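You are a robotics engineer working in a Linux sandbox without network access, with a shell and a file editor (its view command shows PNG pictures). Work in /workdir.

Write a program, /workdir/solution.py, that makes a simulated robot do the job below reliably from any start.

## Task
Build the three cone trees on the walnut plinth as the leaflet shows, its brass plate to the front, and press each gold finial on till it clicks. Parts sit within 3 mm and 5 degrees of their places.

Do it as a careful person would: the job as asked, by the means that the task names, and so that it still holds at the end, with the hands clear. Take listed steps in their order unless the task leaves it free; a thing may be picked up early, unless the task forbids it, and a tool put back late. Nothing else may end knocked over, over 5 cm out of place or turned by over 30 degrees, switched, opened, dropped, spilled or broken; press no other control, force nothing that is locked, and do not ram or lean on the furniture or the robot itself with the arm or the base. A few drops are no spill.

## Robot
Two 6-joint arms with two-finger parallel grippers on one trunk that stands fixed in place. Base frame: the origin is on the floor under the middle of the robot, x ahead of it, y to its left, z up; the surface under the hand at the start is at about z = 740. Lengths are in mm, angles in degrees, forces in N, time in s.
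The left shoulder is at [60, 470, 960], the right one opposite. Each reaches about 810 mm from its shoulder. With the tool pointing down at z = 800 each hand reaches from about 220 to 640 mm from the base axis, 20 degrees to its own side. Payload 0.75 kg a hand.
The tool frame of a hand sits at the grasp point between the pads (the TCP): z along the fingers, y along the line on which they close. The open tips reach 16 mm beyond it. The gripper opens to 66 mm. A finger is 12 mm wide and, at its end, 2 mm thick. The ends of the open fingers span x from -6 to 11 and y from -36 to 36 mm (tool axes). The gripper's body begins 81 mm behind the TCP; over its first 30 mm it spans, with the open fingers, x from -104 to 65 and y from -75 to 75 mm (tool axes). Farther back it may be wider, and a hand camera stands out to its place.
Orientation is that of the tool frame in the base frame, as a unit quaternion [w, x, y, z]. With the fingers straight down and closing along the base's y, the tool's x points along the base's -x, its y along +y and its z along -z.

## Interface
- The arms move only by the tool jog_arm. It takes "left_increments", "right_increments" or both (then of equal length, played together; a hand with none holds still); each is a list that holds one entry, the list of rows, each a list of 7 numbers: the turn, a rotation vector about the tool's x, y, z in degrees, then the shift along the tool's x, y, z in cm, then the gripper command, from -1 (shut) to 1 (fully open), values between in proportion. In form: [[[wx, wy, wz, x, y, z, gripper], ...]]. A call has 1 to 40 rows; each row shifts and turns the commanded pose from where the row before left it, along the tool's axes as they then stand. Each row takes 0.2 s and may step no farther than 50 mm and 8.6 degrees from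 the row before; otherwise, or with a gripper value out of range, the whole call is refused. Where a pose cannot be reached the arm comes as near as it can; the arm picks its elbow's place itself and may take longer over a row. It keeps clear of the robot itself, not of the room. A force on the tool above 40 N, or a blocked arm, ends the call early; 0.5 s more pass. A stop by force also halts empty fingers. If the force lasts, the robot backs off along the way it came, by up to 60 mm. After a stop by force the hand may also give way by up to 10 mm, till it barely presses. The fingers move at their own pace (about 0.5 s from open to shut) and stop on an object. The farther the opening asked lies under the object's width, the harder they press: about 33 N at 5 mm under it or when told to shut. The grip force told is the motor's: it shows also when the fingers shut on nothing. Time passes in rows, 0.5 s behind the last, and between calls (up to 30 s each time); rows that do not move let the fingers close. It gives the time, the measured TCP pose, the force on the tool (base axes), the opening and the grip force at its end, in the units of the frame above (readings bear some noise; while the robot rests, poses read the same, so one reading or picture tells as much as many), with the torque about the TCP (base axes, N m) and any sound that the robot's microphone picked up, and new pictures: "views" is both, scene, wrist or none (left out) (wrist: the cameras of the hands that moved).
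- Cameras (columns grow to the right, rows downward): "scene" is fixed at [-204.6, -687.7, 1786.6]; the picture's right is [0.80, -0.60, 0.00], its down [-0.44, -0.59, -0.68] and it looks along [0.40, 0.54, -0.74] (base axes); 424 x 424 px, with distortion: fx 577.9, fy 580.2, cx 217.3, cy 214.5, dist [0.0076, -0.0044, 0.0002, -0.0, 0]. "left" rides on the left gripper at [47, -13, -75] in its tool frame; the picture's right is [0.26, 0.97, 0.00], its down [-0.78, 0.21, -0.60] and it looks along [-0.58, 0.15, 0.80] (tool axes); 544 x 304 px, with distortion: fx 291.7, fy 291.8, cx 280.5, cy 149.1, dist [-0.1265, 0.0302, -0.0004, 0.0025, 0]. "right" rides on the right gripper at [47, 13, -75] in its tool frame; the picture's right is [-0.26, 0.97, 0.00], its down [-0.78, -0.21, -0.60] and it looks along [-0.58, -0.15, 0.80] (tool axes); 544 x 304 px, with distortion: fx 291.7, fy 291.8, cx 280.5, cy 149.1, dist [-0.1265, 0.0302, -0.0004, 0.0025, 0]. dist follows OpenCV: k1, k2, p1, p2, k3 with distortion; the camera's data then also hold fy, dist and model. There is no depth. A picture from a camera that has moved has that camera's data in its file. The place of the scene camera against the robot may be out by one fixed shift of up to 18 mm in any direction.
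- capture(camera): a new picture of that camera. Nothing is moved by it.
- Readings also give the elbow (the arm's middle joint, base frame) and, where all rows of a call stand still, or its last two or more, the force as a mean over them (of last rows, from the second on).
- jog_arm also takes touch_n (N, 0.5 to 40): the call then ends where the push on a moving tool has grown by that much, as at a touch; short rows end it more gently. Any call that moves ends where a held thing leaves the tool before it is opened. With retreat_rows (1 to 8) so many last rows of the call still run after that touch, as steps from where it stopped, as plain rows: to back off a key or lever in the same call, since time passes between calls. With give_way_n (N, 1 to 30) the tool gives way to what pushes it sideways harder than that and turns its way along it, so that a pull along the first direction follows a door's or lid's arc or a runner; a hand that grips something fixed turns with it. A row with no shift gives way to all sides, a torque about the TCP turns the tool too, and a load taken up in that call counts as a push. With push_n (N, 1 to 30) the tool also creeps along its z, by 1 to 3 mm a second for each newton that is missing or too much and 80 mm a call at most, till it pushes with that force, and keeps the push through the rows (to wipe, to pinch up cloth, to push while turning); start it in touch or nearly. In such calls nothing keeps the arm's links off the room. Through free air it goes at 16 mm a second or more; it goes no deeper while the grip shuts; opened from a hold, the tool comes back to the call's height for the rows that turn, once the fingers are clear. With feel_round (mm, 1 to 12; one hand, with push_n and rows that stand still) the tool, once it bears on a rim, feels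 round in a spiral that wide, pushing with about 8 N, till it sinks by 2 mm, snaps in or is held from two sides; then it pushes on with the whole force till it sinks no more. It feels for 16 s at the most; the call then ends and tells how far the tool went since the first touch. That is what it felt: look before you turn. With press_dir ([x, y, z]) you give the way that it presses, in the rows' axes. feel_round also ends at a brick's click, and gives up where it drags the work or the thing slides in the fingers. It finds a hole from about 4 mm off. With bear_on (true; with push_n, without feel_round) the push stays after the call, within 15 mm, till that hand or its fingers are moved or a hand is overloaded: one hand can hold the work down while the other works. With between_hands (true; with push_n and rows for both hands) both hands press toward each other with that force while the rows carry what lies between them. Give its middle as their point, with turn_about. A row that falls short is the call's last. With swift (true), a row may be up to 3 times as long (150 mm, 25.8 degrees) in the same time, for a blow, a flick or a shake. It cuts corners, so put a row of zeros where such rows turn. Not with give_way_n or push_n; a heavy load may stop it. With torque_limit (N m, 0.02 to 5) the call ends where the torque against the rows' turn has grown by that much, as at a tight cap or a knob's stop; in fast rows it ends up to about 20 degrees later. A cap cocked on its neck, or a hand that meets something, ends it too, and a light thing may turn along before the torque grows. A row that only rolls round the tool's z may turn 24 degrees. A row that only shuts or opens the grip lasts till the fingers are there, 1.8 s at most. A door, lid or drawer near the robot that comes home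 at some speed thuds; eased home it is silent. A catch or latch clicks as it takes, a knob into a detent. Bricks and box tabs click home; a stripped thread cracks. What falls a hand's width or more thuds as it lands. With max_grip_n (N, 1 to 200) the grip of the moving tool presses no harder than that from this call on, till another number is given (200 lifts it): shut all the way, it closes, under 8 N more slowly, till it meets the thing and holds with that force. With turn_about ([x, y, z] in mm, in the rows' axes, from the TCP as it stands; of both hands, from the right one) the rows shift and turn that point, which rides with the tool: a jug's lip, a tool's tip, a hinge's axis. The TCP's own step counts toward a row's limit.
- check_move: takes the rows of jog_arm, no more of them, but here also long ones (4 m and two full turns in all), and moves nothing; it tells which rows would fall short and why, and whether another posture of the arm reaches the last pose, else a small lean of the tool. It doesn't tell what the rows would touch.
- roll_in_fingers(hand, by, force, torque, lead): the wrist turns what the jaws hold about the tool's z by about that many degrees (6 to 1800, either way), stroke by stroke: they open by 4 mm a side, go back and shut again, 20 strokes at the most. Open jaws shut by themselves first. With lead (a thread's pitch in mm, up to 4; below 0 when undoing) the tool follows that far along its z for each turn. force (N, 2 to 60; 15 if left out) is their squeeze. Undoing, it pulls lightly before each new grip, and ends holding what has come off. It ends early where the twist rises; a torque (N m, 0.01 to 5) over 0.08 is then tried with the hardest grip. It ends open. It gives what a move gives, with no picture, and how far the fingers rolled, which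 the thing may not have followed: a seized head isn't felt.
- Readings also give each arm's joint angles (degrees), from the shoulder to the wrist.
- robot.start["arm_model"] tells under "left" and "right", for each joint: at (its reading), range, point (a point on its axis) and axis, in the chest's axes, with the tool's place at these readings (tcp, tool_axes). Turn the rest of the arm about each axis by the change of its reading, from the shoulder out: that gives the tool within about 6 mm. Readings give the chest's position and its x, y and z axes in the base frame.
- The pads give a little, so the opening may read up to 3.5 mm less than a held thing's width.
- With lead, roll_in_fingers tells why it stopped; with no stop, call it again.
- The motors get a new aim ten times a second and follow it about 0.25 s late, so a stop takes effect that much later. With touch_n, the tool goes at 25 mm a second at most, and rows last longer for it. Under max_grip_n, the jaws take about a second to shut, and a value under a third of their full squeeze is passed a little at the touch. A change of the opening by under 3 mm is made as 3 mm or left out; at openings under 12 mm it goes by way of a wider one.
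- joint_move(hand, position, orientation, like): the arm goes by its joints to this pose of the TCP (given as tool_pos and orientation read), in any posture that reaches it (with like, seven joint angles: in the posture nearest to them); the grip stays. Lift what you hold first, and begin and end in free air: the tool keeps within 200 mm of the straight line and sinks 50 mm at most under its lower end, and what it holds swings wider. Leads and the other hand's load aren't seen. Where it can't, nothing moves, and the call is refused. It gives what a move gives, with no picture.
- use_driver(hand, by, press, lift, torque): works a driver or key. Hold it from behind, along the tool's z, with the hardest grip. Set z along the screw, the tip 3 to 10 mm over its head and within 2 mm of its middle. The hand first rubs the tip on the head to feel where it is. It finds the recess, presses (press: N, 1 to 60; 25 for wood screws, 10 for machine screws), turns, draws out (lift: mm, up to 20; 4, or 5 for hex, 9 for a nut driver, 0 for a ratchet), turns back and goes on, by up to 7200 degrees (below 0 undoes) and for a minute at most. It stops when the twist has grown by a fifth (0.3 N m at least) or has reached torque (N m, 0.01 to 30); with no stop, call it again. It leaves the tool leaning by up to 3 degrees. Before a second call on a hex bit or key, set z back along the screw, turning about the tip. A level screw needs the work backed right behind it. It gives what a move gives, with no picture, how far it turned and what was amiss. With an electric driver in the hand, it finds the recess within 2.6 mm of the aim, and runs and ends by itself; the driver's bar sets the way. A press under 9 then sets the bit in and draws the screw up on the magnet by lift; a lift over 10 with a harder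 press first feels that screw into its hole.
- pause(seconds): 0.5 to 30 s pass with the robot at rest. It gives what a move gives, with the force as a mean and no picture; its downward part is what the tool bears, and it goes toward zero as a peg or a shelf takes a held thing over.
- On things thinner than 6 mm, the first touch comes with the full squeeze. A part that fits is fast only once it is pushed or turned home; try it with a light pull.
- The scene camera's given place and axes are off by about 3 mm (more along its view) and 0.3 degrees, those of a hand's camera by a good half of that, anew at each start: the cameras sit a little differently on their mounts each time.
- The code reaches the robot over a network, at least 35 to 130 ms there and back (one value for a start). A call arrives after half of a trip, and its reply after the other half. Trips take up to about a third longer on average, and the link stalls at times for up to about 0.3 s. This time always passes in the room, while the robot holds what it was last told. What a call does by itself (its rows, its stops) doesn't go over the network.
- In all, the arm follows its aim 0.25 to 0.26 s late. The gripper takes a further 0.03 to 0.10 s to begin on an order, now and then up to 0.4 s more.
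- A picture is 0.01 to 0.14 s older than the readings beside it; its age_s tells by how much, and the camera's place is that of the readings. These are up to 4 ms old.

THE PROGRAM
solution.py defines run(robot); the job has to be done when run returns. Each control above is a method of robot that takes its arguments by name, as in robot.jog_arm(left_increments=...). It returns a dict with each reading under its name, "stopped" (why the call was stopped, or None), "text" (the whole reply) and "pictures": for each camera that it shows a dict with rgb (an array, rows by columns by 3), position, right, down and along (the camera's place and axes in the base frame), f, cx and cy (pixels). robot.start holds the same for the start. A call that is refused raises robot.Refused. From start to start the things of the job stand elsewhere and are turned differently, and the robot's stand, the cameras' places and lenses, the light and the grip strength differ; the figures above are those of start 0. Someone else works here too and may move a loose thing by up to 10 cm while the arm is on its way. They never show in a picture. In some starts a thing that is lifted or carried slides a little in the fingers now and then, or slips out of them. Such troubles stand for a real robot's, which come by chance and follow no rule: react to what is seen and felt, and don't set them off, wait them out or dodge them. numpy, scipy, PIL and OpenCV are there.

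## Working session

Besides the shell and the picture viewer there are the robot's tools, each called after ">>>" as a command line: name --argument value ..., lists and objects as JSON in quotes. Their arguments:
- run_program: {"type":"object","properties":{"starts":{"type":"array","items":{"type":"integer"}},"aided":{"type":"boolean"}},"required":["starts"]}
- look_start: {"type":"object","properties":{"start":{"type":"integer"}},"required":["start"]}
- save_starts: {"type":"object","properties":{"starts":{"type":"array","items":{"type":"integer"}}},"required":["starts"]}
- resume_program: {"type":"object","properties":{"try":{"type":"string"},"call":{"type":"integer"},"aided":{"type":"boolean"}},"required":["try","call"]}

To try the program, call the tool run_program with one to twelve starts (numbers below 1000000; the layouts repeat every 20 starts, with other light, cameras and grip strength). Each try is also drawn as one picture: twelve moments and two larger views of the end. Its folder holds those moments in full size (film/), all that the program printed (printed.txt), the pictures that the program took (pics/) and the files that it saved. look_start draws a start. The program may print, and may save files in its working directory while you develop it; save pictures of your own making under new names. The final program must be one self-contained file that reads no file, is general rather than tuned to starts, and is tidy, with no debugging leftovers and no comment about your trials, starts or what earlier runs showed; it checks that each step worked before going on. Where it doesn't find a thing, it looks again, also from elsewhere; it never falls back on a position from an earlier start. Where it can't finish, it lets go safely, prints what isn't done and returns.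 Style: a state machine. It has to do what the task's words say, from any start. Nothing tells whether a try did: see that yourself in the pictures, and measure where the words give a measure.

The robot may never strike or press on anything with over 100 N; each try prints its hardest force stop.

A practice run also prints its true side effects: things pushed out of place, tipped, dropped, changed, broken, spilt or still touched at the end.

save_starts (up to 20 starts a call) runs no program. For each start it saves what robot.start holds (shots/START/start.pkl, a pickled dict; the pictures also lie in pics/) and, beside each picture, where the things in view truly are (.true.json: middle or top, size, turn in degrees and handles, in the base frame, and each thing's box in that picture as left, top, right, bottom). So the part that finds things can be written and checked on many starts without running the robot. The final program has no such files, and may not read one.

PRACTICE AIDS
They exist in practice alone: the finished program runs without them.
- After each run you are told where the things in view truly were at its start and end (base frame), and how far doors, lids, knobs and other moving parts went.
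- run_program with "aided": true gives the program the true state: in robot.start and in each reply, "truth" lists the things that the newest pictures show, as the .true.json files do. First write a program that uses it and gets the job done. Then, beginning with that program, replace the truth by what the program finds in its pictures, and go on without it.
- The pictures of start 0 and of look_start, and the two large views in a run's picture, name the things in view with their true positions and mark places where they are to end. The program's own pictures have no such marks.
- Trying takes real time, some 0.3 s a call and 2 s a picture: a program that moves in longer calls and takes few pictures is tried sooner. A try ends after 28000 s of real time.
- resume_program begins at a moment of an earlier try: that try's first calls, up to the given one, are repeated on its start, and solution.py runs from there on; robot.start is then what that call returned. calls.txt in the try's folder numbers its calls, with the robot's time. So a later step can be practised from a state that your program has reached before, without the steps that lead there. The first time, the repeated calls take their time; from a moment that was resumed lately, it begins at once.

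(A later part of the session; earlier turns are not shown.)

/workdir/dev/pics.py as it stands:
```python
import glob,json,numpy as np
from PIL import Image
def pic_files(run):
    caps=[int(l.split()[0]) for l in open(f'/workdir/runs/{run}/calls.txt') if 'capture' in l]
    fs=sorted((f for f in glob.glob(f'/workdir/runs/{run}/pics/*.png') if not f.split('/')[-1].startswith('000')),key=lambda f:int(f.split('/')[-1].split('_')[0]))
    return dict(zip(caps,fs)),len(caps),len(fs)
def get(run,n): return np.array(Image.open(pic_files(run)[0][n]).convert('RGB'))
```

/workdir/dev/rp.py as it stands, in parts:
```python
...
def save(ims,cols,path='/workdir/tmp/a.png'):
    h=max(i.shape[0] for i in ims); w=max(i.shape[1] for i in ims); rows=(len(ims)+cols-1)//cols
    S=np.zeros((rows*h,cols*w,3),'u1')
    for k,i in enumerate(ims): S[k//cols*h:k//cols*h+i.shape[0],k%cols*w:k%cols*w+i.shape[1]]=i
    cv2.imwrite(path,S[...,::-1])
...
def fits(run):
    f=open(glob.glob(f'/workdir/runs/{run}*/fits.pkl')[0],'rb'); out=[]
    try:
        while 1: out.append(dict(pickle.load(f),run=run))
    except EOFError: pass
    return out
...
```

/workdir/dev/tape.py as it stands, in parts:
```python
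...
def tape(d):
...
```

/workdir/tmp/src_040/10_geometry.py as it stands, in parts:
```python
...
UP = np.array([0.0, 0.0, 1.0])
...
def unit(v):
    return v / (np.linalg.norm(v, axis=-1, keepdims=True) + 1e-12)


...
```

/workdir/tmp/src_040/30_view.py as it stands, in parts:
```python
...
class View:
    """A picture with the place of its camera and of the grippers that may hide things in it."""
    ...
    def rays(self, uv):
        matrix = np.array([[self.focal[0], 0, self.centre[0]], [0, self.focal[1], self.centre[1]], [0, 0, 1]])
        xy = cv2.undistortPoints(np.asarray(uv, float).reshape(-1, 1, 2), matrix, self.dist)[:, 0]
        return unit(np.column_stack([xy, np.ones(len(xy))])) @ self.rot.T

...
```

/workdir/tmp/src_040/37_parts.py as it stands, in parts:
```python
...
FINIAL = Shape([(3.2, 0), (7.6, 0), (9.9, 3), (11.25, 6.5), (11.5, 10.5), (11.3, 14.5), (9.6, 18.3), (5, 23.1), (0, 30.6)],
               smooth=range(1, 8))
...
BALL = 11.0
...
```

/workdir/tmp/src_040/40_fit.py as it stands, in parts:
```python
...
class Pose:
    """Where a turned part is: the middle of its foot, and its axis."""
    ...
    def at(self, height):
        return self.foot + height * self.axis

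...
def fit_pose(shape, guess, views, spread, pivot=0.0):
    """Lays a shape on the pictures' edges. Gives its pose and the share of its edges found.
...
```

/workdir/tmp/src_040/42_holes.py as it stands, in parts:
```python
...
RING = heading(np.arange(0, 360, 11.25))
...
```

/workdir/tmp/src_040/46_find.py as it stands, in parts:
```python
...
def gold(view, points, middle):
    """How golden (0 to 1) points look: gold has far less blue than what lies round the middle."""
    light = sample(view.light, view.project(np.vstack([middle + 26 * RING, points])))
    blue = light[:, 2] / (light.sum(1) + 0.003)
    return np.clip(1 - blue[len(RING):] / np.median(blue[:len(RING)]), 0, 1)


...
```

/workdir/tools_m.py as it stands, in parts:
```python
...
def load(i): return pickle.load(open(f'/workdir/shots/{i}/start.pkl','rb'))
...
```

```bash
cd /workdir && python3 - <<'E'
import sys; sys.path.insert(0,'dev')
from pics import *
import cv2
m,a,b=pic_files('040_start212')
ks=sorted(m)
ap=[k for i,k in enumerate(ks[:-12]) if k>890 and 'right' in m[k] and all('left' in m[x] for x in ks[i+1:i+10])]
print(ap)
ims=[get('040_start212',k) for k in ap[:12]]
for im,k in zip(ims,ap): cv2.putText(im,str(k),(5,20),0,0.7,(0,255,0),2)
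while len(ims)%3: ims.append(ims[0]*0)
Image.fromarray(np.vstack([np.hstack(ims[i:i+3]) for i in range(0,len(ims),3)])).save('tmp/ap212.png')
E
```

```text
[904, 961, 1018, 1075, 1132, 1189, 1246, 1303, 1400, 1463, 1520, 1640, 1700, 1783, 1858]
```

View /workdir/tmp/ap212.png

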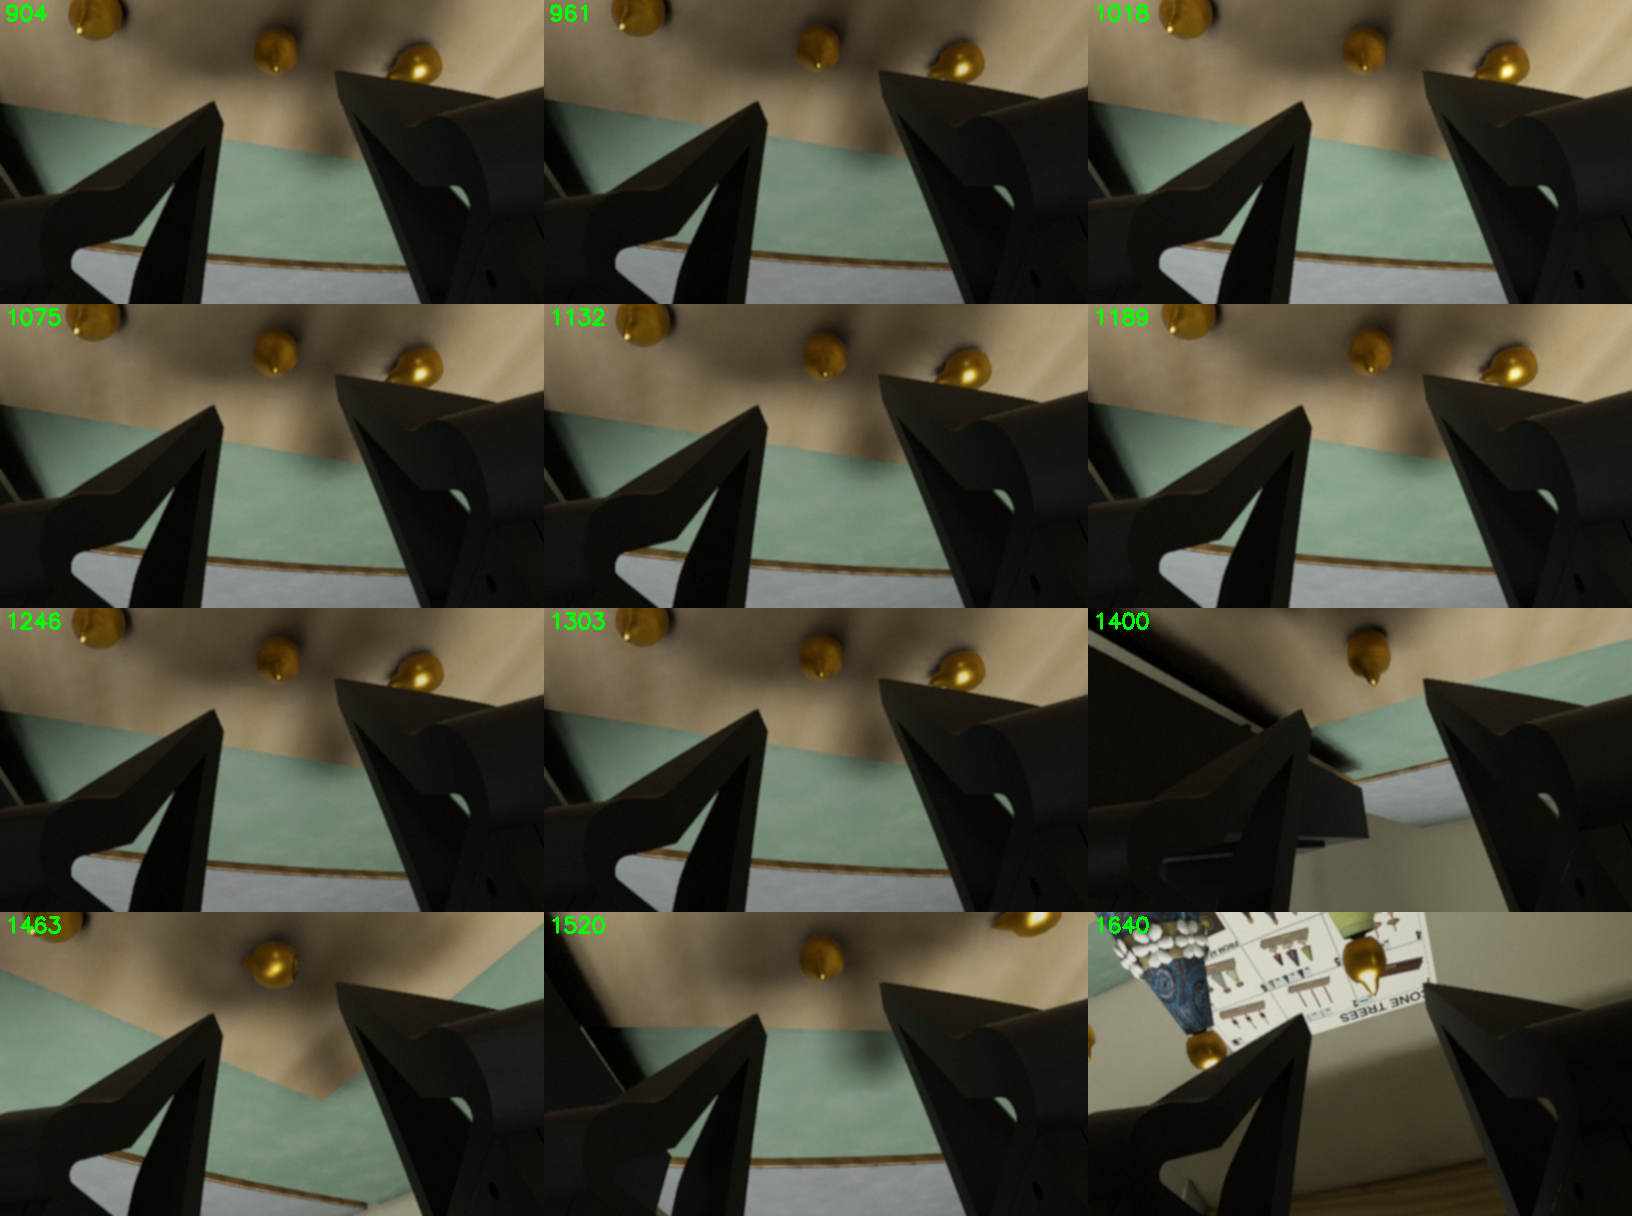

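```bash
cd /workdir && cat src/30_view.py; cat > tmp/t212.py <<'E'
import sys; sys.path.insert(0,'dev')
from lib import *
from pics import *
m,a,b=pic_files('040_start212')
for k,uv in ((904,(276,50)),(961,(274,48)),(1018,(276,50)),(1075,(275,49)),(1132,(280,52)),(1189,(282,48)),(1246,(278,51)),(1303,(277,49)),(1400,(281,44)),(1520,(277,46))):
    d=json.load(open(m[k][:-4]+'.json')); d['rgb']=get('040_start212',k)
    V=View(d); r=V.rays(np.array([uv],float))[0]; r=unit(r)
    ball=V.eye+r*V.focal[0]*11.5/22.3
    g=Pose(ball-BALL*UP)
    p,s=fit_pose(FINIAL,g,[V],(2,2,.5,.5,.5,0),12)
    print(k,ball,p.at(BALL)-ball,'%.2f'%s,'gold %.2f'%gold(V,p.at(BALL)+6*RING,p.at(BALL)).mean())
E
python3 tmp/t212.py
```

```text
# ----------------------------------------------------------------------------- pictures

GAMMA = 2.2


def sample(image, uv):
    """Bilinear look-up of an image at pixel positions of any shape."""
    flat = uv.reshape(-1, 2).astype(np.float32)
    count = len(flat)
    padded = np.zeros((count // 1024 + 1, 1024, 2), np.float32)
    padded.reshape(-1, 2)[:count] = flat
    out = cv2.remap(image, padded, None, cv2.INTER_LINEAR, borderMode=cv2.BORDER_REPLICATE)
    return out.reshape((-1,) + image.shape[2:])[:count].reshape(uv.shape[:-1] + image.shape[2:])


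class View:
    """A picture with the place of its camera and of the grippers that may hide things in it."""

    def __init__(self, picture):
        self.rgb = np.ascontiguousarray(picture["rgb"])
        self.size = np.array(self.rgb.shape[1::-1], float)
        self.focal = np.array([picture["f"], picture.get("fy", picture["f"])], float)
        self.centre = np.array([picture["cx"], picture["cy"]], float)
        self.dist = np.array(picture.get("dist", np.zeros(5)), float)
        axes = np.column_stack([picture["right"], picture["down"], picture["along"]])
        self.rot = Rotation.from_matrix(axes).as_matrix()
        self.eye = np.array(picture["position"], float)
        self.screens = []
        self.light = cv2.GaussianBlur((self.rgb.astype(np.float32) / 255) ** GAMMA, (0, 0), 0.6)
        self.grey = self.light.mean(2)
        self.level = cv2.GaussianBlur(self.grey, (0, 0), 2.5) + 0.012

    def pixels(self, local):
        """Pixels of points given in the camera's axes; far outside for points it cannot see."""
        z = np.maximum(local[..., 2], 1e-3)
        x, y = np.clip(local[..., 0] / z, -1.6, 1.6), np.clip(local[..., 1] / z, -1.6, 1.6)
        k1, k2, p1, p2, k3 = self.dist
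        r = x * x + y * y
        gain = 1 + r * (k1 + r * (k2 + r * k3))
        u = x * gain + 2 * p1 * x * y + p2 * (r + 2 * x * x)
        v = y * gain + 2 * p2 * x * y + p1 * (r + 2 * y * y)
        uv = np.stack([u, v], -1) * self.focal + self.centre
        return np.where(local[..., 2:] > 5, uv, -1e4)

    def project(self, points):
        return self.pixels((points - self.eye) @ self.rot)

    def rays(self, uv):
        matrix = np.array([[self.focal[0], 0, self.centre[0]], [0, self.focal[1], self.centre[1]], [0, 0, 1]])
        xy = cv2.undistortPoints(np.asarray(uv, float).reshape(-1, 1, 2), matrix, self.dist)[:, 0]
        return unit(np.column_stack([xy, np.ones(len(xy))])) @ self.rot.T

    def inside(self, uv, border=3.0):
        return ((uv >= border) & (uv <= self.size - 1 - border)).all(-1)

    def sees(self, points, border=3.0):
        """Which points lie in the picture with no gripper before them."""
        seen = self.inside(self.project(points), border)
        for rot, pos, solids in self.screens:
            eye, local = (self.eye - pos) @ rot, (points - pos) @ rot
            for solid in solids:
                seen &= ~solid.blocks(eye, local, 0.8)
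        return seen


class HandView(View):
    """A picture of a hand's camera, placed by the arm's calibration."""

    def __init__(self, picture, kin, opening):
        super().__init__(picture)
        self.kin, self.q, self.opening = kin, kin.joints_of(self), opening
        self.place()

    def place(self):
        self.rot, self.eye = self.kin.camera(self.q)
        self.tool = self.kin.pose(self.q)
        self.screens = [(*self.tool, gripper_solids(round(self.opening), self.kin.side)[:2])]

    def past(self, solid, rot=np.eye(3), pos=np.zeros(3)):
        """The same picture, with a body that hides what lies behind it."""
        view = copy.copy(self)
        view.screens = self.screens + [(rot, pos, [solid])]
        return view

    def from_tool(self):
        """The same picture, placed in the tool's axes."""
        view = copy.copy(self)
        view.rot, view.eye = self.kin.lens()
        view.screens = [(np.eye(3), np.zeros(3), solids) for _, _, solids in self.screens]
        return view
904 [ 355.01 -377.13  761.38] [-1.05 -1.79  0.01] 0.20 gold 0.98
961 [ 355.02 -377.7   762.27] [-0.16 -1.15 -0.07] 0.16 gold 0.99
1018 [ 354.47 -377.12  762.73] [-1.01 -1.48  0.05] 0.21 gold 0.98
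1075 [ 355.29 -378.21  760.18] [-0.51 -0.42 -0.21] 0.13 gold 0.98
1132 [ 354.75 -377.76  760.44] [-0.33 -0.98 -0.14] 0.16 gold 0.99
1189 [ 354.85 -378.09  760.61] [ 0.06 -0.88 -0.16] 0.14 gold 0.98
1246 [ 354.92 -376.97  762.  ] [-0.88 -1.48 -0.02] 0.18 gold 0.99
1303 [ 354.59 -376.48  763.27] [-1.38 -1.45  0.04] 0.17 gold 0.99
1400 [ 267.71 -372.79  759.05] [-0.43  0.15  0.18] 0.41 gold 0.99
1520 [ 318.24 -401.63  760.76] [ 0.24 -1.34 -0.14] 0.13 gold 0.98
```

```bash
cd /workdir && ls runs | awk -F_ '{print $1}' | uniq -c | tr '\n' ' '; echo; du -sh runs; df -h . | tail -1; ls runs/039_start*/ | head -20; cat dev/rp.py; cat > tmp/sup.py <<'E'
import pickle,glob,collections,numpy as np
D=collections.defaultdict(list)
for d in sorted(glob.glob('runs/03[1-9]_*')+glob.glob('runs/04[1-6]_*')):
    try: f=open(d+'/fits.pkl','rb')
    except: continue
    while 1:
        try: r=pickle.load(f)
        except EOFError: break
        D[r['who'],r['name'].split()[-1]].append(r['support'])
for k in sorted(D):
    v=np.array(D[k]); print(k,len(v),np.percentile(v,[0,1,5,25,50]).round(2))
E
python3 tmp/sup.py
```

```text
      1 002       1 003       3 004       1 005       1 006       1 007       1 008       1 009       1 010       3 011       1 012       1 013       1 014       1 015       1 016       8 017       1 018       1 019       1 020       1 021       3 022       6 023       6 024       8 025       6 026       1 027       3 028       1 029       1 030       8 031       1 032       1 033       2 034       1 035       2 036       4 037       4 038       8 039      10 040       1 041       1 042      12 043       8 044      11 045      12 046 
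8.1G	runs
/dev/vda        252G  9.9G   72G  13% /
runs/039_start101/:
calls.txt
film
film.png
fits.pkl
log.txt
pics
printed.txt
solution.py
state_1013.pkl
state_1089.pkl
state_117.pkl
state_163.pkl
state_225.pkl
state_274.pkl
state_336.pkl
state_381.pkl
state_435.pkl
state_456.pkl
state_48.pkl
exec(open('/workdir/dev/lib.py').read())
import io
def thaw(path):
    class U(pickle.Unpickler):
        def persistent_load(s, p):
            return {'robot': lambda: None, 'kind': lambda: LEAFLET[p[1]][p[2]], 'cls': lambda: globals()[p[1]], 'none': lambda: None}[p[0]]()
    return U(open(path,'rb')).load()
def state(run,n=None):
    fs=sorted(glob.glob(f'/workdir/runs/{run}*/state_*.pkl'),key=lambda f:int(f.split('_')[-1][:-4]))
    fs=[f for f in fs if n is None or int(f.split('_')[-1][:-4])<=n] or fs[:1]
    return thaw(fs[-1])
def hview(T,S,n):
    name,a,r=T[n]; h=a['camera']; kin=S['hands'][h=='right'].kin
    return HandView(r['pictures'][h],kin,next(x[2][h+'_opening'] for x in T[n:0:-1] if h+'_opening' in x[2]))
def kind_of(name): return next(k for st in LEAFLET for k in st if k.name.startswith(name))
def overlay(V,shape,pose,half=None,out=460,edges=True):
    pts=visible_edges(V,shape,pose,5)[0] if edges else []
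    return crop(V,pose.at(shape.height/2),half or max(shape.radius,shape.height/2)*1.3,pts,out)
def save(ims,cols,path='/workdir/tmp/a.png'):
    h=max(i.shape[0] for i in ims); w=max(i.shape[1] for i in ims); rows=(len(ims)+cols-1)//cols
    S=np.zeros((rows*h,cols*w,3),'u1')
    for k,i in enumerate(ims): S[k//cols*h:k//cols*h+i.shape[0],k%cols*w:k%cols*w+i.shape[1]]=i
    cv2.imwrite(path,S[...,::-1])
_T={}
def tape_of(run):
    if run not in _T:
        if len(_T)>1: _T.pop(next(iter(_T)))
        _T[run]=tape(run)
    return _T[run]
def fits(run):
    f=open(glob.glob(f'/workdir/runs/{run}*/fits.pkl')[0],'rb'); out=[]
    try:
        while 1: out.append(dict(pickle.load(f),run=run))
    except EOFError: pass
    return out
def fviews(F):
    T=tape_of(F['run']); out=[]
    for n,rot,eye,screens,tool in F['views']:
        name,a,r=T[n]; V=View(r['pictures'][a['camera']]); V.rot,V.eye,V.tool=rot,eye,tool
        V.screens=[(a,b,[Solid(x) for x in c]) for a,b,c in screens]; out.append(V)
    return out
def shape_of(name): return globals()[name] if name.isupper() else kind_of(name).shape
def samples(key):
    F=pickle.load(open(f'/workdir/tmp/s_{key}.pkl','rb'))
    for f in F:
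        f['V']=[]
        for (n,rot,eye,screens,tool),pic in zip(f['views'],f['pics']):
            V=View(pic); V.rot,V.eye,V.tool=rot,eye,tool; V.screens=[(a,b,[Solid(x) for x in c]) for a,b,c in screens]; f['V'].append(V)
    return F
def surveys(run):
    """(views, truths) of each tour of a run"""
    T=tape_of(run); S=state(run); L=[l.split() for l in open(glob.glob(f'/workdir/runs/{run}*/log.txt')[0]) if l.startswith('[')]; out=[]
    for a,b in zip(L,L[1:]):
        if a[-1] in('calibrate','survey','review'):
            ns=[n for n in range(int(a[0][1:])+1,int(b[0][1:])+1) if T[n][0]=='capture']
            if len(ns)>10: out.append(([hview(T,S,n) for n in ns],truths([(0,T[n][2]) for n in ns if 'truth' in T[n][2]]),ns[0]))
    return out
('approach', 'collar') 76 [0.5  0.51 0.54 0.63 0.68]
('approach', 'cone') 75 [0.01 0.04 0.76 0.83 0.85]
('approach', 'disc') 80 [0.02 0.03 0.45 0.51 0.54]
('approach', 'finial') 162 [0.22 0.32 0.44 0.56 0.71]
('approach', 'rod') 166 [0.5  0.5  0.54 0.62 0.7 ]
('approach', 'spool') 79 [0.03 0.03 0.06 0.74 0.78]
('find_plinth', 'PLINTH_FACE') 82 [0.5  0.51 0.54 0.58 0.62]
('gauge', 'rod') 21 [0.57 0.57 0.6  0.68 0.71]
('look', 'collar') 152 [0.21 0.43 0.51 0.59 0.68]
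('look', 'cone') 144 [0.23 0.34 0.58 0.68 0.73]
('look', 'disc') 209 [0.13 0.18 0.42 0.49 0.54]
('look', 'finial') 346 [0.28 0.36 0.46 0.55 0.62]
('look', 'rod') 537 [0.37 0.46 0.6  0.76 0.84]
('look', 'spool') 181 [0.03 0.03 0.05 0.56 0.59]
('measured', 'HOLE') 175 [0.46 0.52 0.63 0.81 0.87]
('measured', 'ROD_TOP') 399 [0.09 0.44 0.5  0.56 0.6 ]
('measured', 'cone') 305 [0.29 0.36 0.39 0.52 0.61]
('measured', 'finial') 86 [0.52 0.53 0.55 0.61 0.67]
('press', 'finial') 129 [0.52 0.53 0.56 0.65 0.7 ]
('real_run', 'finial') 2 [0.71 0.71 0.71 0.71 0.71]
('see_placed', 'cone') 73 [0.   0.44 0.65 0.73 0.77]
('see_placed', 'disc') 72 [0.4  0.41 0.44 0.46 0.49]
('see_placed', 'finial') 235 [0.   0.   0.2  0.64 0.71]
('see_placed', 'rod') 165 [0.57 0.58 0.61 0.67 0.75]
('see_placed', 'spool') 76 [0.   0.   0.5  0.66 0.68]
('tenon_in', 'TENON') 361 [0.26 0.35 0.42 0.52 0.56]
```

```bash
cd /workdir && cat > tmp/sup2.py <<'E'
import pickle,glob,collections,numpy as np
D=collections.defaultdict(list)
for d in sorted(glob.glob('runs/03[1-9]_*')+glob.glob('runs/04[1-6]_*')):
    try: f=open(d+'/fits.pkl','rb')
    except: continue
    while 1:
        try: r=pickle.load(f)
        except EOFError: break
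        if r['support']<0.39: D[r['who'],r['name'].split()[-1]].append('%s:%d:%.2f'%(d[5:].replace('start',''),r['n'],r['support']))
for k in sorted(D): print(k,' '.join(D[k]))
E
python3 tmp/sup2.py; grep -n "TROUBLE\|!!" runs/046_start105/log.txt | head -20
```

```text
('approach', 'cone') 039_117:569:0.01 046_105:571:0.05
('approach', 'disc') 031_109:361:0.04 043_105:145:0.03 046_210:229:0.02
('approach', 'finial') 031_109:854:0.32 037_100:958:0.32 045_104:469:0.22
('approach', 'spool') 031_111:261:0.03 031_114:267:0.04 039_118:169:0.03 039_119:286:0.06 043_208:90:0.05
('look', 'collar') 046_111:240:0.21
('look', 'cone') 039_117:670:0.26 039_118:682:0.23
('look', 'disc') 031_108:442:0.23 031_109:477:0.13 031_111:426:0.35 039_115:486:0.17 043_109:155:0.19 043_208:238:0.26 046_105:401:0.17 046_105:507:0.23
('look', 'finial') 037_100:754:0.33 037_100:795:0.28 045_104:451:0.29 045_104:534:0.34 045_208:406:0.38
('look', 'rod') 031_113:90:0.37
('look', 'spool') 046_105:157:0.03 046_105:159:0.05 046_105:161:0.06 046_105:188:0.05 046_105:190:0.06 046_105:192:0.06 046_105:194:0.06 046_105:196:0.06 046_105:198:0.04 046_105:200:0.06 046_105:202:0.05 046_105:204:0.04 046_105:206:0.05 046_105:208:0.06 046_105:210:0.04 046_105:212:0.03 046_105:214:0.03 046_105:216:0.08
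('measured', 'ROD_TOP') 037_100:1012:0.36 037_100:1026:0.36 046_105:161:0.09
('measured', 'cone') 031_100:908:0.39 031_100:1009:0.38 031_100:1072:0.39 031_107:1039:0.38 031_108:961:0.36 031_108:1031:0.36 031_108:1031:0.29 031_108:1079:0.36 031_109:1098:0.38 031_111:1008:0.33 039_112:899:0.38 039_115:1022:0.37 039_115:1126:0.38 039_117:971:0.38 039_117:1054:0.35
('see_placed', 'cone') 039_101:641:0.00
('see_placed', 'finial') 031_106:978:0.17 031_106:982:0.10 031_106:1033:0.00 031_106:1037:0.12 031_106:1087:0.00 031_106:1091:0.14 034_100:389:0.00 036_100:374:0.00 037_100:946:0.00 037_114:199:0.11 044_101:254:0.22 044_101:258:0.17 044_114:268:0.00
('see_placed', 'spool') 046_105:261:0.22 046_105:261:0.00 046_105:265:0.08 046_105:265:0.00
('tenon_in', 'TENON') 031_100:640:0.39 031_113:626:0.26 031_113:626:0.26 039_115:909:0.36 039_118:917:0.38 043_102:219:0.35 043_102:219:0.35
50:   TROUBLE 142 the spool did not go all the way down
60:   TROUBLE 161 the tree was not seen
124:   TROUBLE 265 the spool is not on its tree
198:   TROUBLE 401 the large disc has slid in the fingers
214:   TROUBLE 442 the large disc did not go all the way down
258:   TROUBLE 503 no room to put the large disc in its place
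303:   TROUBLE 571 the paisley cone is no longer where it was
667:      !! 905 None ['heard: snap']
```

```bash
cd /workdir && sed -n 33,128p runs/046_start105/log.txt | cut -c1-260 | grep -v "  go "
```

```text
   fit measured d [2.  0.  0.3] foot [358.5  40.3 884.5] tilt 1.4 sup 0.61 T[248.0, -41.0, 763.0] 0
[89 t143 c16] approach
   fit approach d [-0.4  1.7  0.2] foot [ 463.7 -103.   746.6] tilt 0.1 sup 0.81 T[462.0, -107.0, 763.0] 0
[92 t148 c17] grasp
   grip [3.8 0.  7.2] lean 35.5 open 32.3 y off -0.8
[98 t156 c17] carry
   held 99 [3.4 0.1 8. ] lean 34.7 side 0.1 open 32.3 mid [ 462.  -100.9  806.1] T[460.0, -106.0, 806.0] 0
[99 t156 c17] mate
   held 101 [3.5 0.  8. ] lean 35.0 side 0.2 open 32.3 mid [358.3  39.1 978. ] T[357.0, 36.0, 978.0] 0
      sink 107 True 792:(-1.0 0.7 -2.7) 952:(-1.1 0.7 1.0) 949:(0.6 -1.4 -0.4) 947:(1.1 -0.8 0.6) 945:(0.6 0.1 2.0) 943:(-0.1 0.2 1.6) 940:(0.2 -0.0 -0.8)
      sink 115 False 941:(0.1 0.1 -3.3) 938:(0.4 -0.5 -1.2) 936:(-0.2 -1.0 0.4) 934:(1.0 -1.7 -0.9) 931:(0.9 -0.0 2.0) 929:(0.4 0.3 3.7) 926:(0.9 1.7 6.0) 924:(1.5 2.5 8.0)
   held 117 [3.5 0.  8. ] lean 35.0 side 0.2 open 32.3 mid [359.9  40.1 955.2] T[358.0, 36.0, 955.0] 1
      sink 126 True 938:(-0.0 0.5 -0.6) 941:(1.6 1.1 3.2) 938:(2.4 1.4 5.2) 936:(3.1 2.9 6.9) 940:(1.1 1.5 2.3) 938:(0.0 -0.1 3.3) 935:(0.1 -0.9 1.8) 933:(0.3 -0.5 3.8) 930:(-0.3 -1.6 2.6) 928:(0.2 -2.5 -2.1)
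      sink 142 False 918:(-0.6 -3.2 -6.0) 910:(0.7 -2.1 -1.9) 902:(-0.7 -2.3 -3.3) 894:(0.3 -0.5 -2.6) 886:(-0.3 -1.3 -1.3) 878:(-0.8 -0.1 -0.9) 870:(1.4 1.3 0.4) 862:(1.1 1.0 1.2) 855:(0.4 0.8 1.3) 849:(0.2 0.8 1.3) 842:(-2.2 -0.7 -4.5) 834:(-1.2 2.4 4.1) 830
   TROUBLE 142 the spool did not go all the way down
[142 t195 c17] recover
[156 t210 c17] carry
   held 157 [ 4.2 -0.3  7.2] lean 35.8 side 0.0 open 31.5 mid [357.4  42.4 979.5] T[351.0, 36.0, 995.0] 78
[157 t210 c17] sight
   held 159 [4.1 0.7 7.4] lean 35.5 side -0.1 open 31.5 mid [327.3   3.3 900. ] T[325.0, -2.0, 916.0] 91
   held 161 [4.  0.1 7.9] lean 35.3 side -0.0 open 31.5 mid [336.7  78.5 945.1] T[332.0, 71.0, 961.0] 80
   fit measured d [-0.  -1.5 -0.4] foot [358.6  38.9 884. ] tilt 1.4 sup 0.09 T[332.0, 71.0, 961.0] 80
   TROUBLE 161 the tree was not seen
[161 t216 c18] recover
[162 t217 c18] survey
   held 188 [ 4.2 -0.7  7.3] lean 35.9 side -0.0 open 31.5 mid [ 225.5 -472.3 1024.6] T[229.0, -472.0, 1041.0] 124
   held 190 [ 4.3 -0.6  7.3] lean 35.7 side 0.0 open 31.5 mid [ 310.6 -309.8 1055.5] T[318.0, -311.0, 1070.0] 134
   held 192 [ 4.2 -0.7  7.3] lean 35.6 side 0.1 open 31.5 mid [ 474.3 -146.  1004.7] T[476.0, -155.0, 1020.0] 124
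   held 194 [4.3 0.2 7.4] lean 36.0 side 0.0 open 31.5 mid [ 206.6 -134.6 1022.3] T[212.0, -134.0, 1038.0] 124
   held 196 [4.4 0.1 7.1] lean 36.1 side -0.0 open 31.5 mid [ 272.9 -153.  1050.3] T[274.0, -151.0, 1067.0] 114
   held 198 [ 4.  -0.6  7.5] lean 35.3 side 0.0 open 31.5 mid [ 301.2 -225.3 1053.5] T[302.0, -221.0, 1070.0] 124
   held 200 [ 4.2 -0.3  7.4] lean 35.9 side 0.0 open 31.5 mid [ 300.5 -172.9 1023.1] T[299.0, -168.0, 1039.0] 124
   held 202 [ 4.  -0.4  7.6] lean 35.4 side -0.0 open 31.5 mid [ 360.9 -158.7 1032.4] T[352.0, -149.0, 1043.0] 153
   held 204 [ 4.2 -0.8  7.4] lean 35.7 side 0.0 open 31.5 mid [ 466.6 -172.2 1021. ] T[462.0, -172.0, 1037.0] 114
   held 206 [ 4.1 -0.7  7.4] lean 35.6 side 0.0 open 31.5 mid [ 469.  -511.5 1051.6] T[465.0, -511.0, 1069.0] 114
   held 208 [ 4.2 -0.5  7.3] lean 35.9 side 0.0 open 31.5 mid [ 308.8 -515.7 1005.1] T[302.0, -509.0, 1020.0] 134
   fit find_plinth d [ 0.  -0.9  0.4] foot [ 327.8 -128.5  774.4] tilt 90.0 sup 0.65 T[248.0, -41.0, 763.0] 0
   stock 15 [('short', 492, 42, 746, 0), ('mediu', 492, -28, 746, 0), ('broca', 271, -221, 745, 0), ('paisl', 488, -240, 746, 0), ('strip', 358, -213, 746, 0), ('spool', 469, 192, 747, 0), ('spool', 250, -39, 746, 0), ('small', 372, 326, 746, 0), ('large', 481
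[209 t295 c32] carry
   held 210 [ 5.4 -1.1  8. ] lean 36.4 side 0.1 open 31.5 mid [ 265.1 -481.8 1050.3] T[268.0, -483.0, 1066.0] 111
[210 t295 c32] sight
   held 212 [4.8 0.6 7.5] lean 35.4 side -0.0 open 31.5 mid [338.3 -37.  905.5] T[338.0, -40.0, 921.0] 94
   held 214 [ 4.  -0.   7.1] lean 35.5 side 0.1 open 31.5 mid [263.3  31.1 928.6] T[263.0, 26.0, 943.0] 84
   fit measured d [-1.4  1.8 -0.1] foot [326.7  32.6 883.8] tilt 0.3 sup 0.55 T[263.0, 26.0, 943.0] 84
[214 t314 c32] mate
   held 216 [3.7 0.2 7.8] lean 35.2 side -0.0 open 31.5 mid [324.6  32.1 973.5] T[319.0, 26.0, 988.0] 77
      sink 222 True 848:(-1.7 -3.1 -5.4) 857:(-1.2 -1.5 -3.4) 867:(-0.7 -0.2 -1.7) 876:(-1.1 -0.2 -1.6) 886:(-0.3 0.5 -1.7) 895:(-1.1 0.3 0.3) 905:(-1.5 -0.1 -0.3) 914:(0.1 -0.6 -0.1) 924:(-0.9 0.2 -0.3) 933:(-0.7 1.3 0.6) 942:(-0.7 0.4 -0.7) 952:(-0.3 0.9 -0.
      sink 228 True 941:(1.3 -0.8 0.9) 938:(0.6 0.0 -0.1) 935:(-0.2 -1.1 -0.8) 932:(-0.3 2.6 0.4) 929:(-0.3 0.9 -0.4) 927:(0.8 -0.3 0.6)
      sink 254 True 919:(2.9 2.7 8.5) 919:(0.9 1.2 8.1) 917:(0.8 1.9 10.2) 915:(1.5 2.8 12.3) 913:(1.5 2.2 12.6) 918:(-0.8 -2.4 5.2) 915:(-0.8 -1.0 5.3) 912:(-1.6 -1.4 1.4) 906:(-0.2 -0.6 -2.4) 898:(0.1 -0.7 -0.6) 890:(-0.4 -0.8 -0.5) 882:(-0.0 -1.4 -1.8) 874:
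      sink 257 False 776:(-0.1 1.5 1.0) 774:(0.4 2.0 3.5) 772:(0.8 3.0 5.5)
[257 t356 c32] release
[260 t360 c32] inspect
   fit see_placed d [-4.   4.1 -4.9] foot [323.6  33.9 769.5] tilt 2.5 sup 0.22 T[343.0, 47.0, 791.0] 180
   fit see_placed d [0. 0. 0.] foot [326.6  33.  932.6] tilt 0.0 sup 0.00 T[343.0, 47.0, 791.0] 180
   fit see_placed d [ 2.   2.5 -1. ] foot [330.5  33.1 773.4] tilt 1.3 sup 0.08 T[343.0, 47.0, 791.0] 180
   fit see_placed d [0. 0. 0.] foot [326.6  33.  932.6] tilt 0.0 sup 0.00 T[343.0, 47.0, 791.0] 180
   TROUBLE 265 the spool is not on its tree
[265 t365 c33] recover
[268 t370 c33] survey
```

```bash
cd /workdir && sed -n 49p runs/046_start105/log.txt; cat > tmp/t105.py <<'E'
import sys; sys.path.insert(0,'dev')
from tape import tape
import numpy as np
T=tape('runs/046_start105')
for n in range(126,158):
    name,a,r=T[n]
    h='left' if 'left_increments' in a else 'right'
    print(n,name[:3],r.get(h+'_tool_pos'),r.get(h+'_force'),r.get(h+'_opening'),[(t['name'][:6],t['centre'],t['tilt']) for t in r.get('truth',[]) if np.hypot(t['centre'][0]-357,t['centre'][1]-37)<50])
E
cat dev/tape.py; python3 tmp/t105.py
```

```text
      sink 142 False 918:(-0.6 -3.2 -6.0) 910:(0.7 -2.1 -1.9) 902:(-0.7 -2.3 -3.3) 894:(0.3 -0.5 -2.6) 886:(-0.3 -1.3 -1.3) 878:(-0.8 -0.1 -0.9) 870:(1.4 1.3 0.4) 862:(1.1 1.0 1.2) 855:(0.4 0.8 1.3) 849:(0.2 0.8 1.3) 842:(-2.2 -0.7 -4.5) 834:(-1.2 2.4 4.1) 830:(1.8 2.6 8.8) 828:(0.8 4.0 10.5) 826:(0.7 3.1 12.3) 824:(0.6 2.0 14.6)
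import pickle,glob,numpy as np
def tape(d):
    R=[]
    for f in sorted(glob.glob(d+'/tape*.pkl')):
        with open(f,'rb') as h:
            while True:
                try:
                    x=pickle.load(h)
                    if isinstance(x,tuple): x[2].pop('pictures',None)
                    R.append(x)
                except Exception: break
    return R
def near(r, hand):
    P=np.array(r[hand+'_tool_pos']); T=[t for t in r.get('truth') or [] if 'fin' in t['name'] and t['centre'][2]>890]
    if not T: return []
    c=min(T,key=lambda t:np.linalg.norm((t['centre']-P)[:2]))['centre']
    return sorted((t for t in r['truth'] if np.hypot(*(np.array(t['centre'])-c)[:2])<40),key=lambda t:t['centre'][2])
def fmt(T): return ' '.join('%s(%.0f,%.0f,%.0f t%d y%.0f)' % (t['name'].split()[-1][:3], *t['centre'], t['tilt'], t['yaw']) for t in T)
126 jog [361.9, 34.0, 963.0] [-2.8, -7.2, 4.2] 31.5 [('wooden', [353.0, 31.0, 952.0], 47), ('long r', [347.0, 33.0, 847.0], 7)]
127 jog [360.9, 33.6, 949.0] [2.8, 3.4, 6.5] 31.7 [('wooden', [352.0, 30.0, 943.0], 71), ('long r', [342.0, 33.0, 850.0], 9)]
128 jog [361.7, 34.4, 945.1] [3.1, 3.5, 6.9] 31.5 [('wooden', [353.0, 31.0, 940.0], 74), ('long r', [342.0, 33.0, 849.0], 9)]
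129 jog [360.1, 34.4, 935.7] [3.3, 3.0, 5.5] 31.5 [('wooden', [352.0, 32.0, 932.0], 81), ('long r', [340.0, 33.0, 850.0], 10)]
130 jog [360.9, 36.2, 928.4] [2.1, 4.2, 4.1] 31.5 [('wooden', [353.0, 33.0, 924.0], 81), ('long r', [340.0, 34.0, 850.0], 10)]
131 jog [360.1, 35.4, 921.7] [3.2, 2.8, 5.1] 31.5 [('wooden', [352.0, 32.0, 918.0], 81), ('long r', [339.0, 33.0, 851.0], 11)]
132 jog [359.4, 36.5, 914.1] [3.8, 3.7, 5.0] 31.5 [('wooden', [351.0, 34.0, 910.0], 81), ('long r', [337.0, 34.0, 851.0], 11)]
133 jog [361.0, 37.9, 907.4] [2.5, 2.5, 5.7] 31.5 [('wooden', [353.0, 35.0, 903.0], 80), ('long r', [338.0, 34.0, 851.0], 11)]
134 jog [360.5, 37.7, 900.6] [3.0, 3.5, 5.5] 31.5 [('wooden', [352.0, 35.0, 896.0], 80), ('long r', [336.0, 33.0, 851.0], 12)]
135 jog [359.8, 37.4, 893.9] [2.9, 4.1, 4.9] 31.5 [('wooden', [352.0, 34.0, 890.0], 80), ('long r', [334.0, 33.0, 852.0], 13)]
136 jog [359.5, 37.5, 887.2] [3.6, 3.1, 5.4] 31.5 [('wooden', [351.0, 35.0, 883.0], 81), ('long r', [332.0, 33.0, 853.0], 14)]
137 jog [357.0, 36.4, 874.8] [1.2, 0.9, 5.2] 31.5 [('wooden', [349.0, 33.0, 871.0], 81), ('long r', [325.0, 28.0, 848.0], 2)]
138 jog [357.7, 39.2, 875.3] [-2.8, -5.3, 5.5] 31.5 [('wooden', [350.0, 36.0, 871.0], 80), ('long r', [325.0, 29.0, 848.0], 1)]
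139 jog [360.2, 39.2, 875.6] [3.0, 5.4, 11.9] 31.5 [('wooden', [352.0, 36.0, 871.0], 80), ('long r', [326.0, 29.0, 848.0], 1)]
140 jog [359.2, 40.4, 875.2] [3.9, 7.7, 16.5] 31.5 [('wooden', [351.0, 38.0, 871.0], 80), ('long r', [325.0, 29.0, 848.0], 1)]
141 jog [359.0, 39.6, 875.0] [-0.3, -1.5, 17.3] 31.5 [('wooden', [351.0, 37.0, 871.0], 80), ('long r', [325.0, 29.0, 848.0], 1)]
142 jog [358.9, 38.7, 875.3] [1.3, 4.5, 16.5] 31.5 [('wooden', [351.0, 36.0, 871.0], 80), ('long r', [325.0, 29.0, 848.0], 1)]
143 jog [358.9, 38.7, 875.3] [1.6, 3.9, 15.4] 31.5 [('wooden', [351.0, 36.0, 871.0], 80), ('long r', [325.0, 29.0, 848.0], 1)]
144 jog [357.6, 36.2, 879.5] [-0.2, -1.0, -5.8] 31.5 [('wooden', [350.0, 33.0, 876.0], 81), ('long r', [325.0, 29.0, 848.0], 1)]
145 jog [358.0, 37.6, 890.9] [0.4, 0.1, -5.9] 31.5 [('wooden', [350.0, 35.0, 887.0], 80), ('long r', [325.0, 29.0, 848.0], 1)]
146 jog [358.3, 38.8, 902.1] [0.2, -0.6, -6.0] 31.5 [('wooden', [351.0, 36.0, 898.0], 80), ('long r', [325.0, 29.0, 848.0], 1)]
147 jog [358.0, 38.9, 911.6] [-0.1, 0.8, -5.3] 31.5 [('wooden', [350.0, 36.0, 908.0], 80), ('long r', [325.0, 29.0, 848.0], 1)]
148 jog [358.7, 39.3, 921.0] [-0.2, 0.3, -6.3] 31.5 [('wooden', [351.0, 36.0, 917.0], 80), ('long r', [325.0, 29.0, 848.0], 1)]
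149 jog [357.9, 39.1, 932.4] [-0.3, 1.0, -5.9] 31.5 [('wooden', [350.0, 36.0, 929.0], 80), ('long r', [325.0, 29.0, 848.0], 1)]
150 jog [357.6, 38.7, 941.3] [0.4, 0.5, -5.5] 31.5 [('wooden', [350.0, 35.0, 938.0], 80), ('long r', [325.0, 29.0, 848.0], 1)]
151 jog [359.2, 38.4, 951.0] [-0.5, 0.0, -5.6] 31.5 [('wooden', [352.0, 36.0, 947.0], 80), ('long r', [325.0, 29.0, 848.0], 1)]
152 jog [358.2, 39.1, 960.3] [-0.4, 0.2, -5.7] 31.5 [('wooden', [351.0, 36.0, 957.0], 80), ('long r', [325.0, 29.0, 848.0], 1)]
153 jog [358.5, 40.2, 970.7] [0.2, 0.1, -5.6] 31.5 [('wooden', [351.0, 37.0, 967.0], 80), ('long r', [325.0, 29.0, 848.0], 1)]
154 jog [358.6, 39.3, 978.8] [-0.1, 0.3, -6.0] 31.5 [('wooden', [351.0, 36.0, 975.0], 80), ('long r', [325.0, 29.0, 848.0], 1)]
155 jog [359.0, 39.8, 988.9] [0.6, 0.2, -6.0] 31.5 [('wooden', [351.0, 37.0, 985.0], 80), ('long r', [325.0, 29.0, 848.0], 1)]
156 jog [358.8, 39.4, 998.8] [-0.2, -0.7, -6.6] 31.5 [('wooden', [351.0, 36.0, 995.0], 78), ('long r', [325.0, 29.0, 848.0], 1)]
157 cap None None None [('wooden', [351.0, 36.0, 995.0], 78), ('long r', [325.0, 29.0, 848.0], 1)]
```

```bash
cd /workdir && sed -i 's/range(126,158)/range(107,127)/' tmp/t105.py; python3 tmp/t105.py
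```

```text
107 jog [360.6, 35.4, 976.4] [-0.1, -2.6, 2.3] 32.3 [('wooden', [358.0, 36.0, 956.0], 0), ('long r', [356.0, 38.0, 848.0], 1)]
108 jog [360.5, 35.5, 975.1] [2.8, 3.6, -4.2] 32.3 [('wooden', [358.0, 36.0, 955.0], 1), ('long r', [356.0, 38.0, 848.0], 1)]
109 jog [360.7, 34.9, 974.2] [6.0, 12.9, 1.0] 32.3 [('wooden', [359.0, 35.0, 954.0], 1), ('long r', [356.0, 38.0, 848.0], 1)]
110 jog [360.4, 34.4, 973.3] [-1.1, 2.2, 3.4] 32.3 [('wooden', [358.0, 35.0, 953.0], 1), ('long r', [356.0, 38.0, 848.0], 1)]
111 jog [361.3, 33.7, 969.9] [1.2, 2.8, 5.2] 32.3 [('wooden', [359.0, 34.0, 950.0], 0), ('long r', [356.0, 38.0, 848.0], 1)]
112 jog [361.1, 35.1, 970.3] [-1.3, -0.9, 2.5] 32.3 [('wooden', [359.0, 36.0, 950.0], 0), ('long r', [356.0, 39.0, 848.0], 1)]
113 jog [360.6, 35.4, 969.5] [0.4, 1.8, 6.0] 32.3 [('wooden', [358.0, 36.0, 949.0], 0), ('long r', [356.0, 39.0, 848.0], 1)]
114 jog [361.0, 36.7, 969.5] [0.9, 2.1, 7.0] 32.3 [('wooden', [359.0, 38.0, 949.0], 0), ('long r', [356.0, 40.0, 848.0], 1)]
115 jog [361.4, 37.4, 969.5] [1.5, 3.4, 9.1] 32.3 [('wooden', [359.0, 39.0, 949.0], 1), ('long r', [356.0, 40.0, 848.0], 1)]
116 jog [360.5, 35.9, 974.8] [-0.9, -0.6, -6.1] 32.3 [('wooden', [358.0, 36.0, 955.0], 1), ('long r', [356.0, 39.0, 848.0], 1)]
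117 cap None None None [('wooden', [358.0, 36.0, 955.0], 1), ('long r', [356.0, 39.0, 848.0], 1)]
118 jog [363.0, 37.2, 981.5] [-1.5, -2.4, -5.1] 32.3 [('wooden', [361.0, 38.0, 961.0], 0), ('long r', [355.0, 40.0, 848.0], 0)]
119 jog [363.6, 37.3, 980.5] [3.2, 5.9, 7.2] 32.3 [('wooden', [361.0, 38.0, 960.0], 0), ('long r', [355.0, 40.0, 848.0], 0)]
120 jog [364.0, 38.4, 979.7] [3.8, 7.1, 13.0] 32.3 [('wooden', [361.0, 39.0, 960.0], 2), ('long r', [355.0, 41.0, 847.0], 1)]
121 jog [362.3, 37.3, 979.5] [-2.3, -4.9, 5.2] 32.3 [('wooden', [359.0, 38.0, 960.0], 2), ('long r', [354.0, 40.0, 847.0], 1)]
122 jog [361.5, 35.9, 978.1] [4.0, 7.6, 11.4] 32.5 [('wooden', [357.0, 36.0, 960.0], 8), ('long r', [352.0, 39.0, 847.0], 2)]
123 jog [361.4, 35.2, 974.1] [1.9, 5.2, 12.2] 31.7 [('wooden', [355.0, 33.0, 958.0], 22), ('long r', [350.0, 36.0, 847.0], 4)]
124 jog [361.6, 35.3, 973.6] [2.2, 2.3, 10.1] 31.5 [('wooden', [355.0, 34.0, 958.0], 23), ('long r', [350.0, 36.0, 847.0], 5)]
125 jog [361.2, 34.5, 970.2] [1.5, 2.5, 10.6] 31.7 [('wooden', [354.0, 32.0, 956.0], 32), ('long r', [348.0, 34.0, 847.0], 6)]
126 jog [361.9, 34.0, 963.0] [-2.8, -7.2, 4.2] 31.5 [('wooden', [353.0, 31.0, 952.0], 47), ('long r', [347.0, 33.0, 847.0], 7)]
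```

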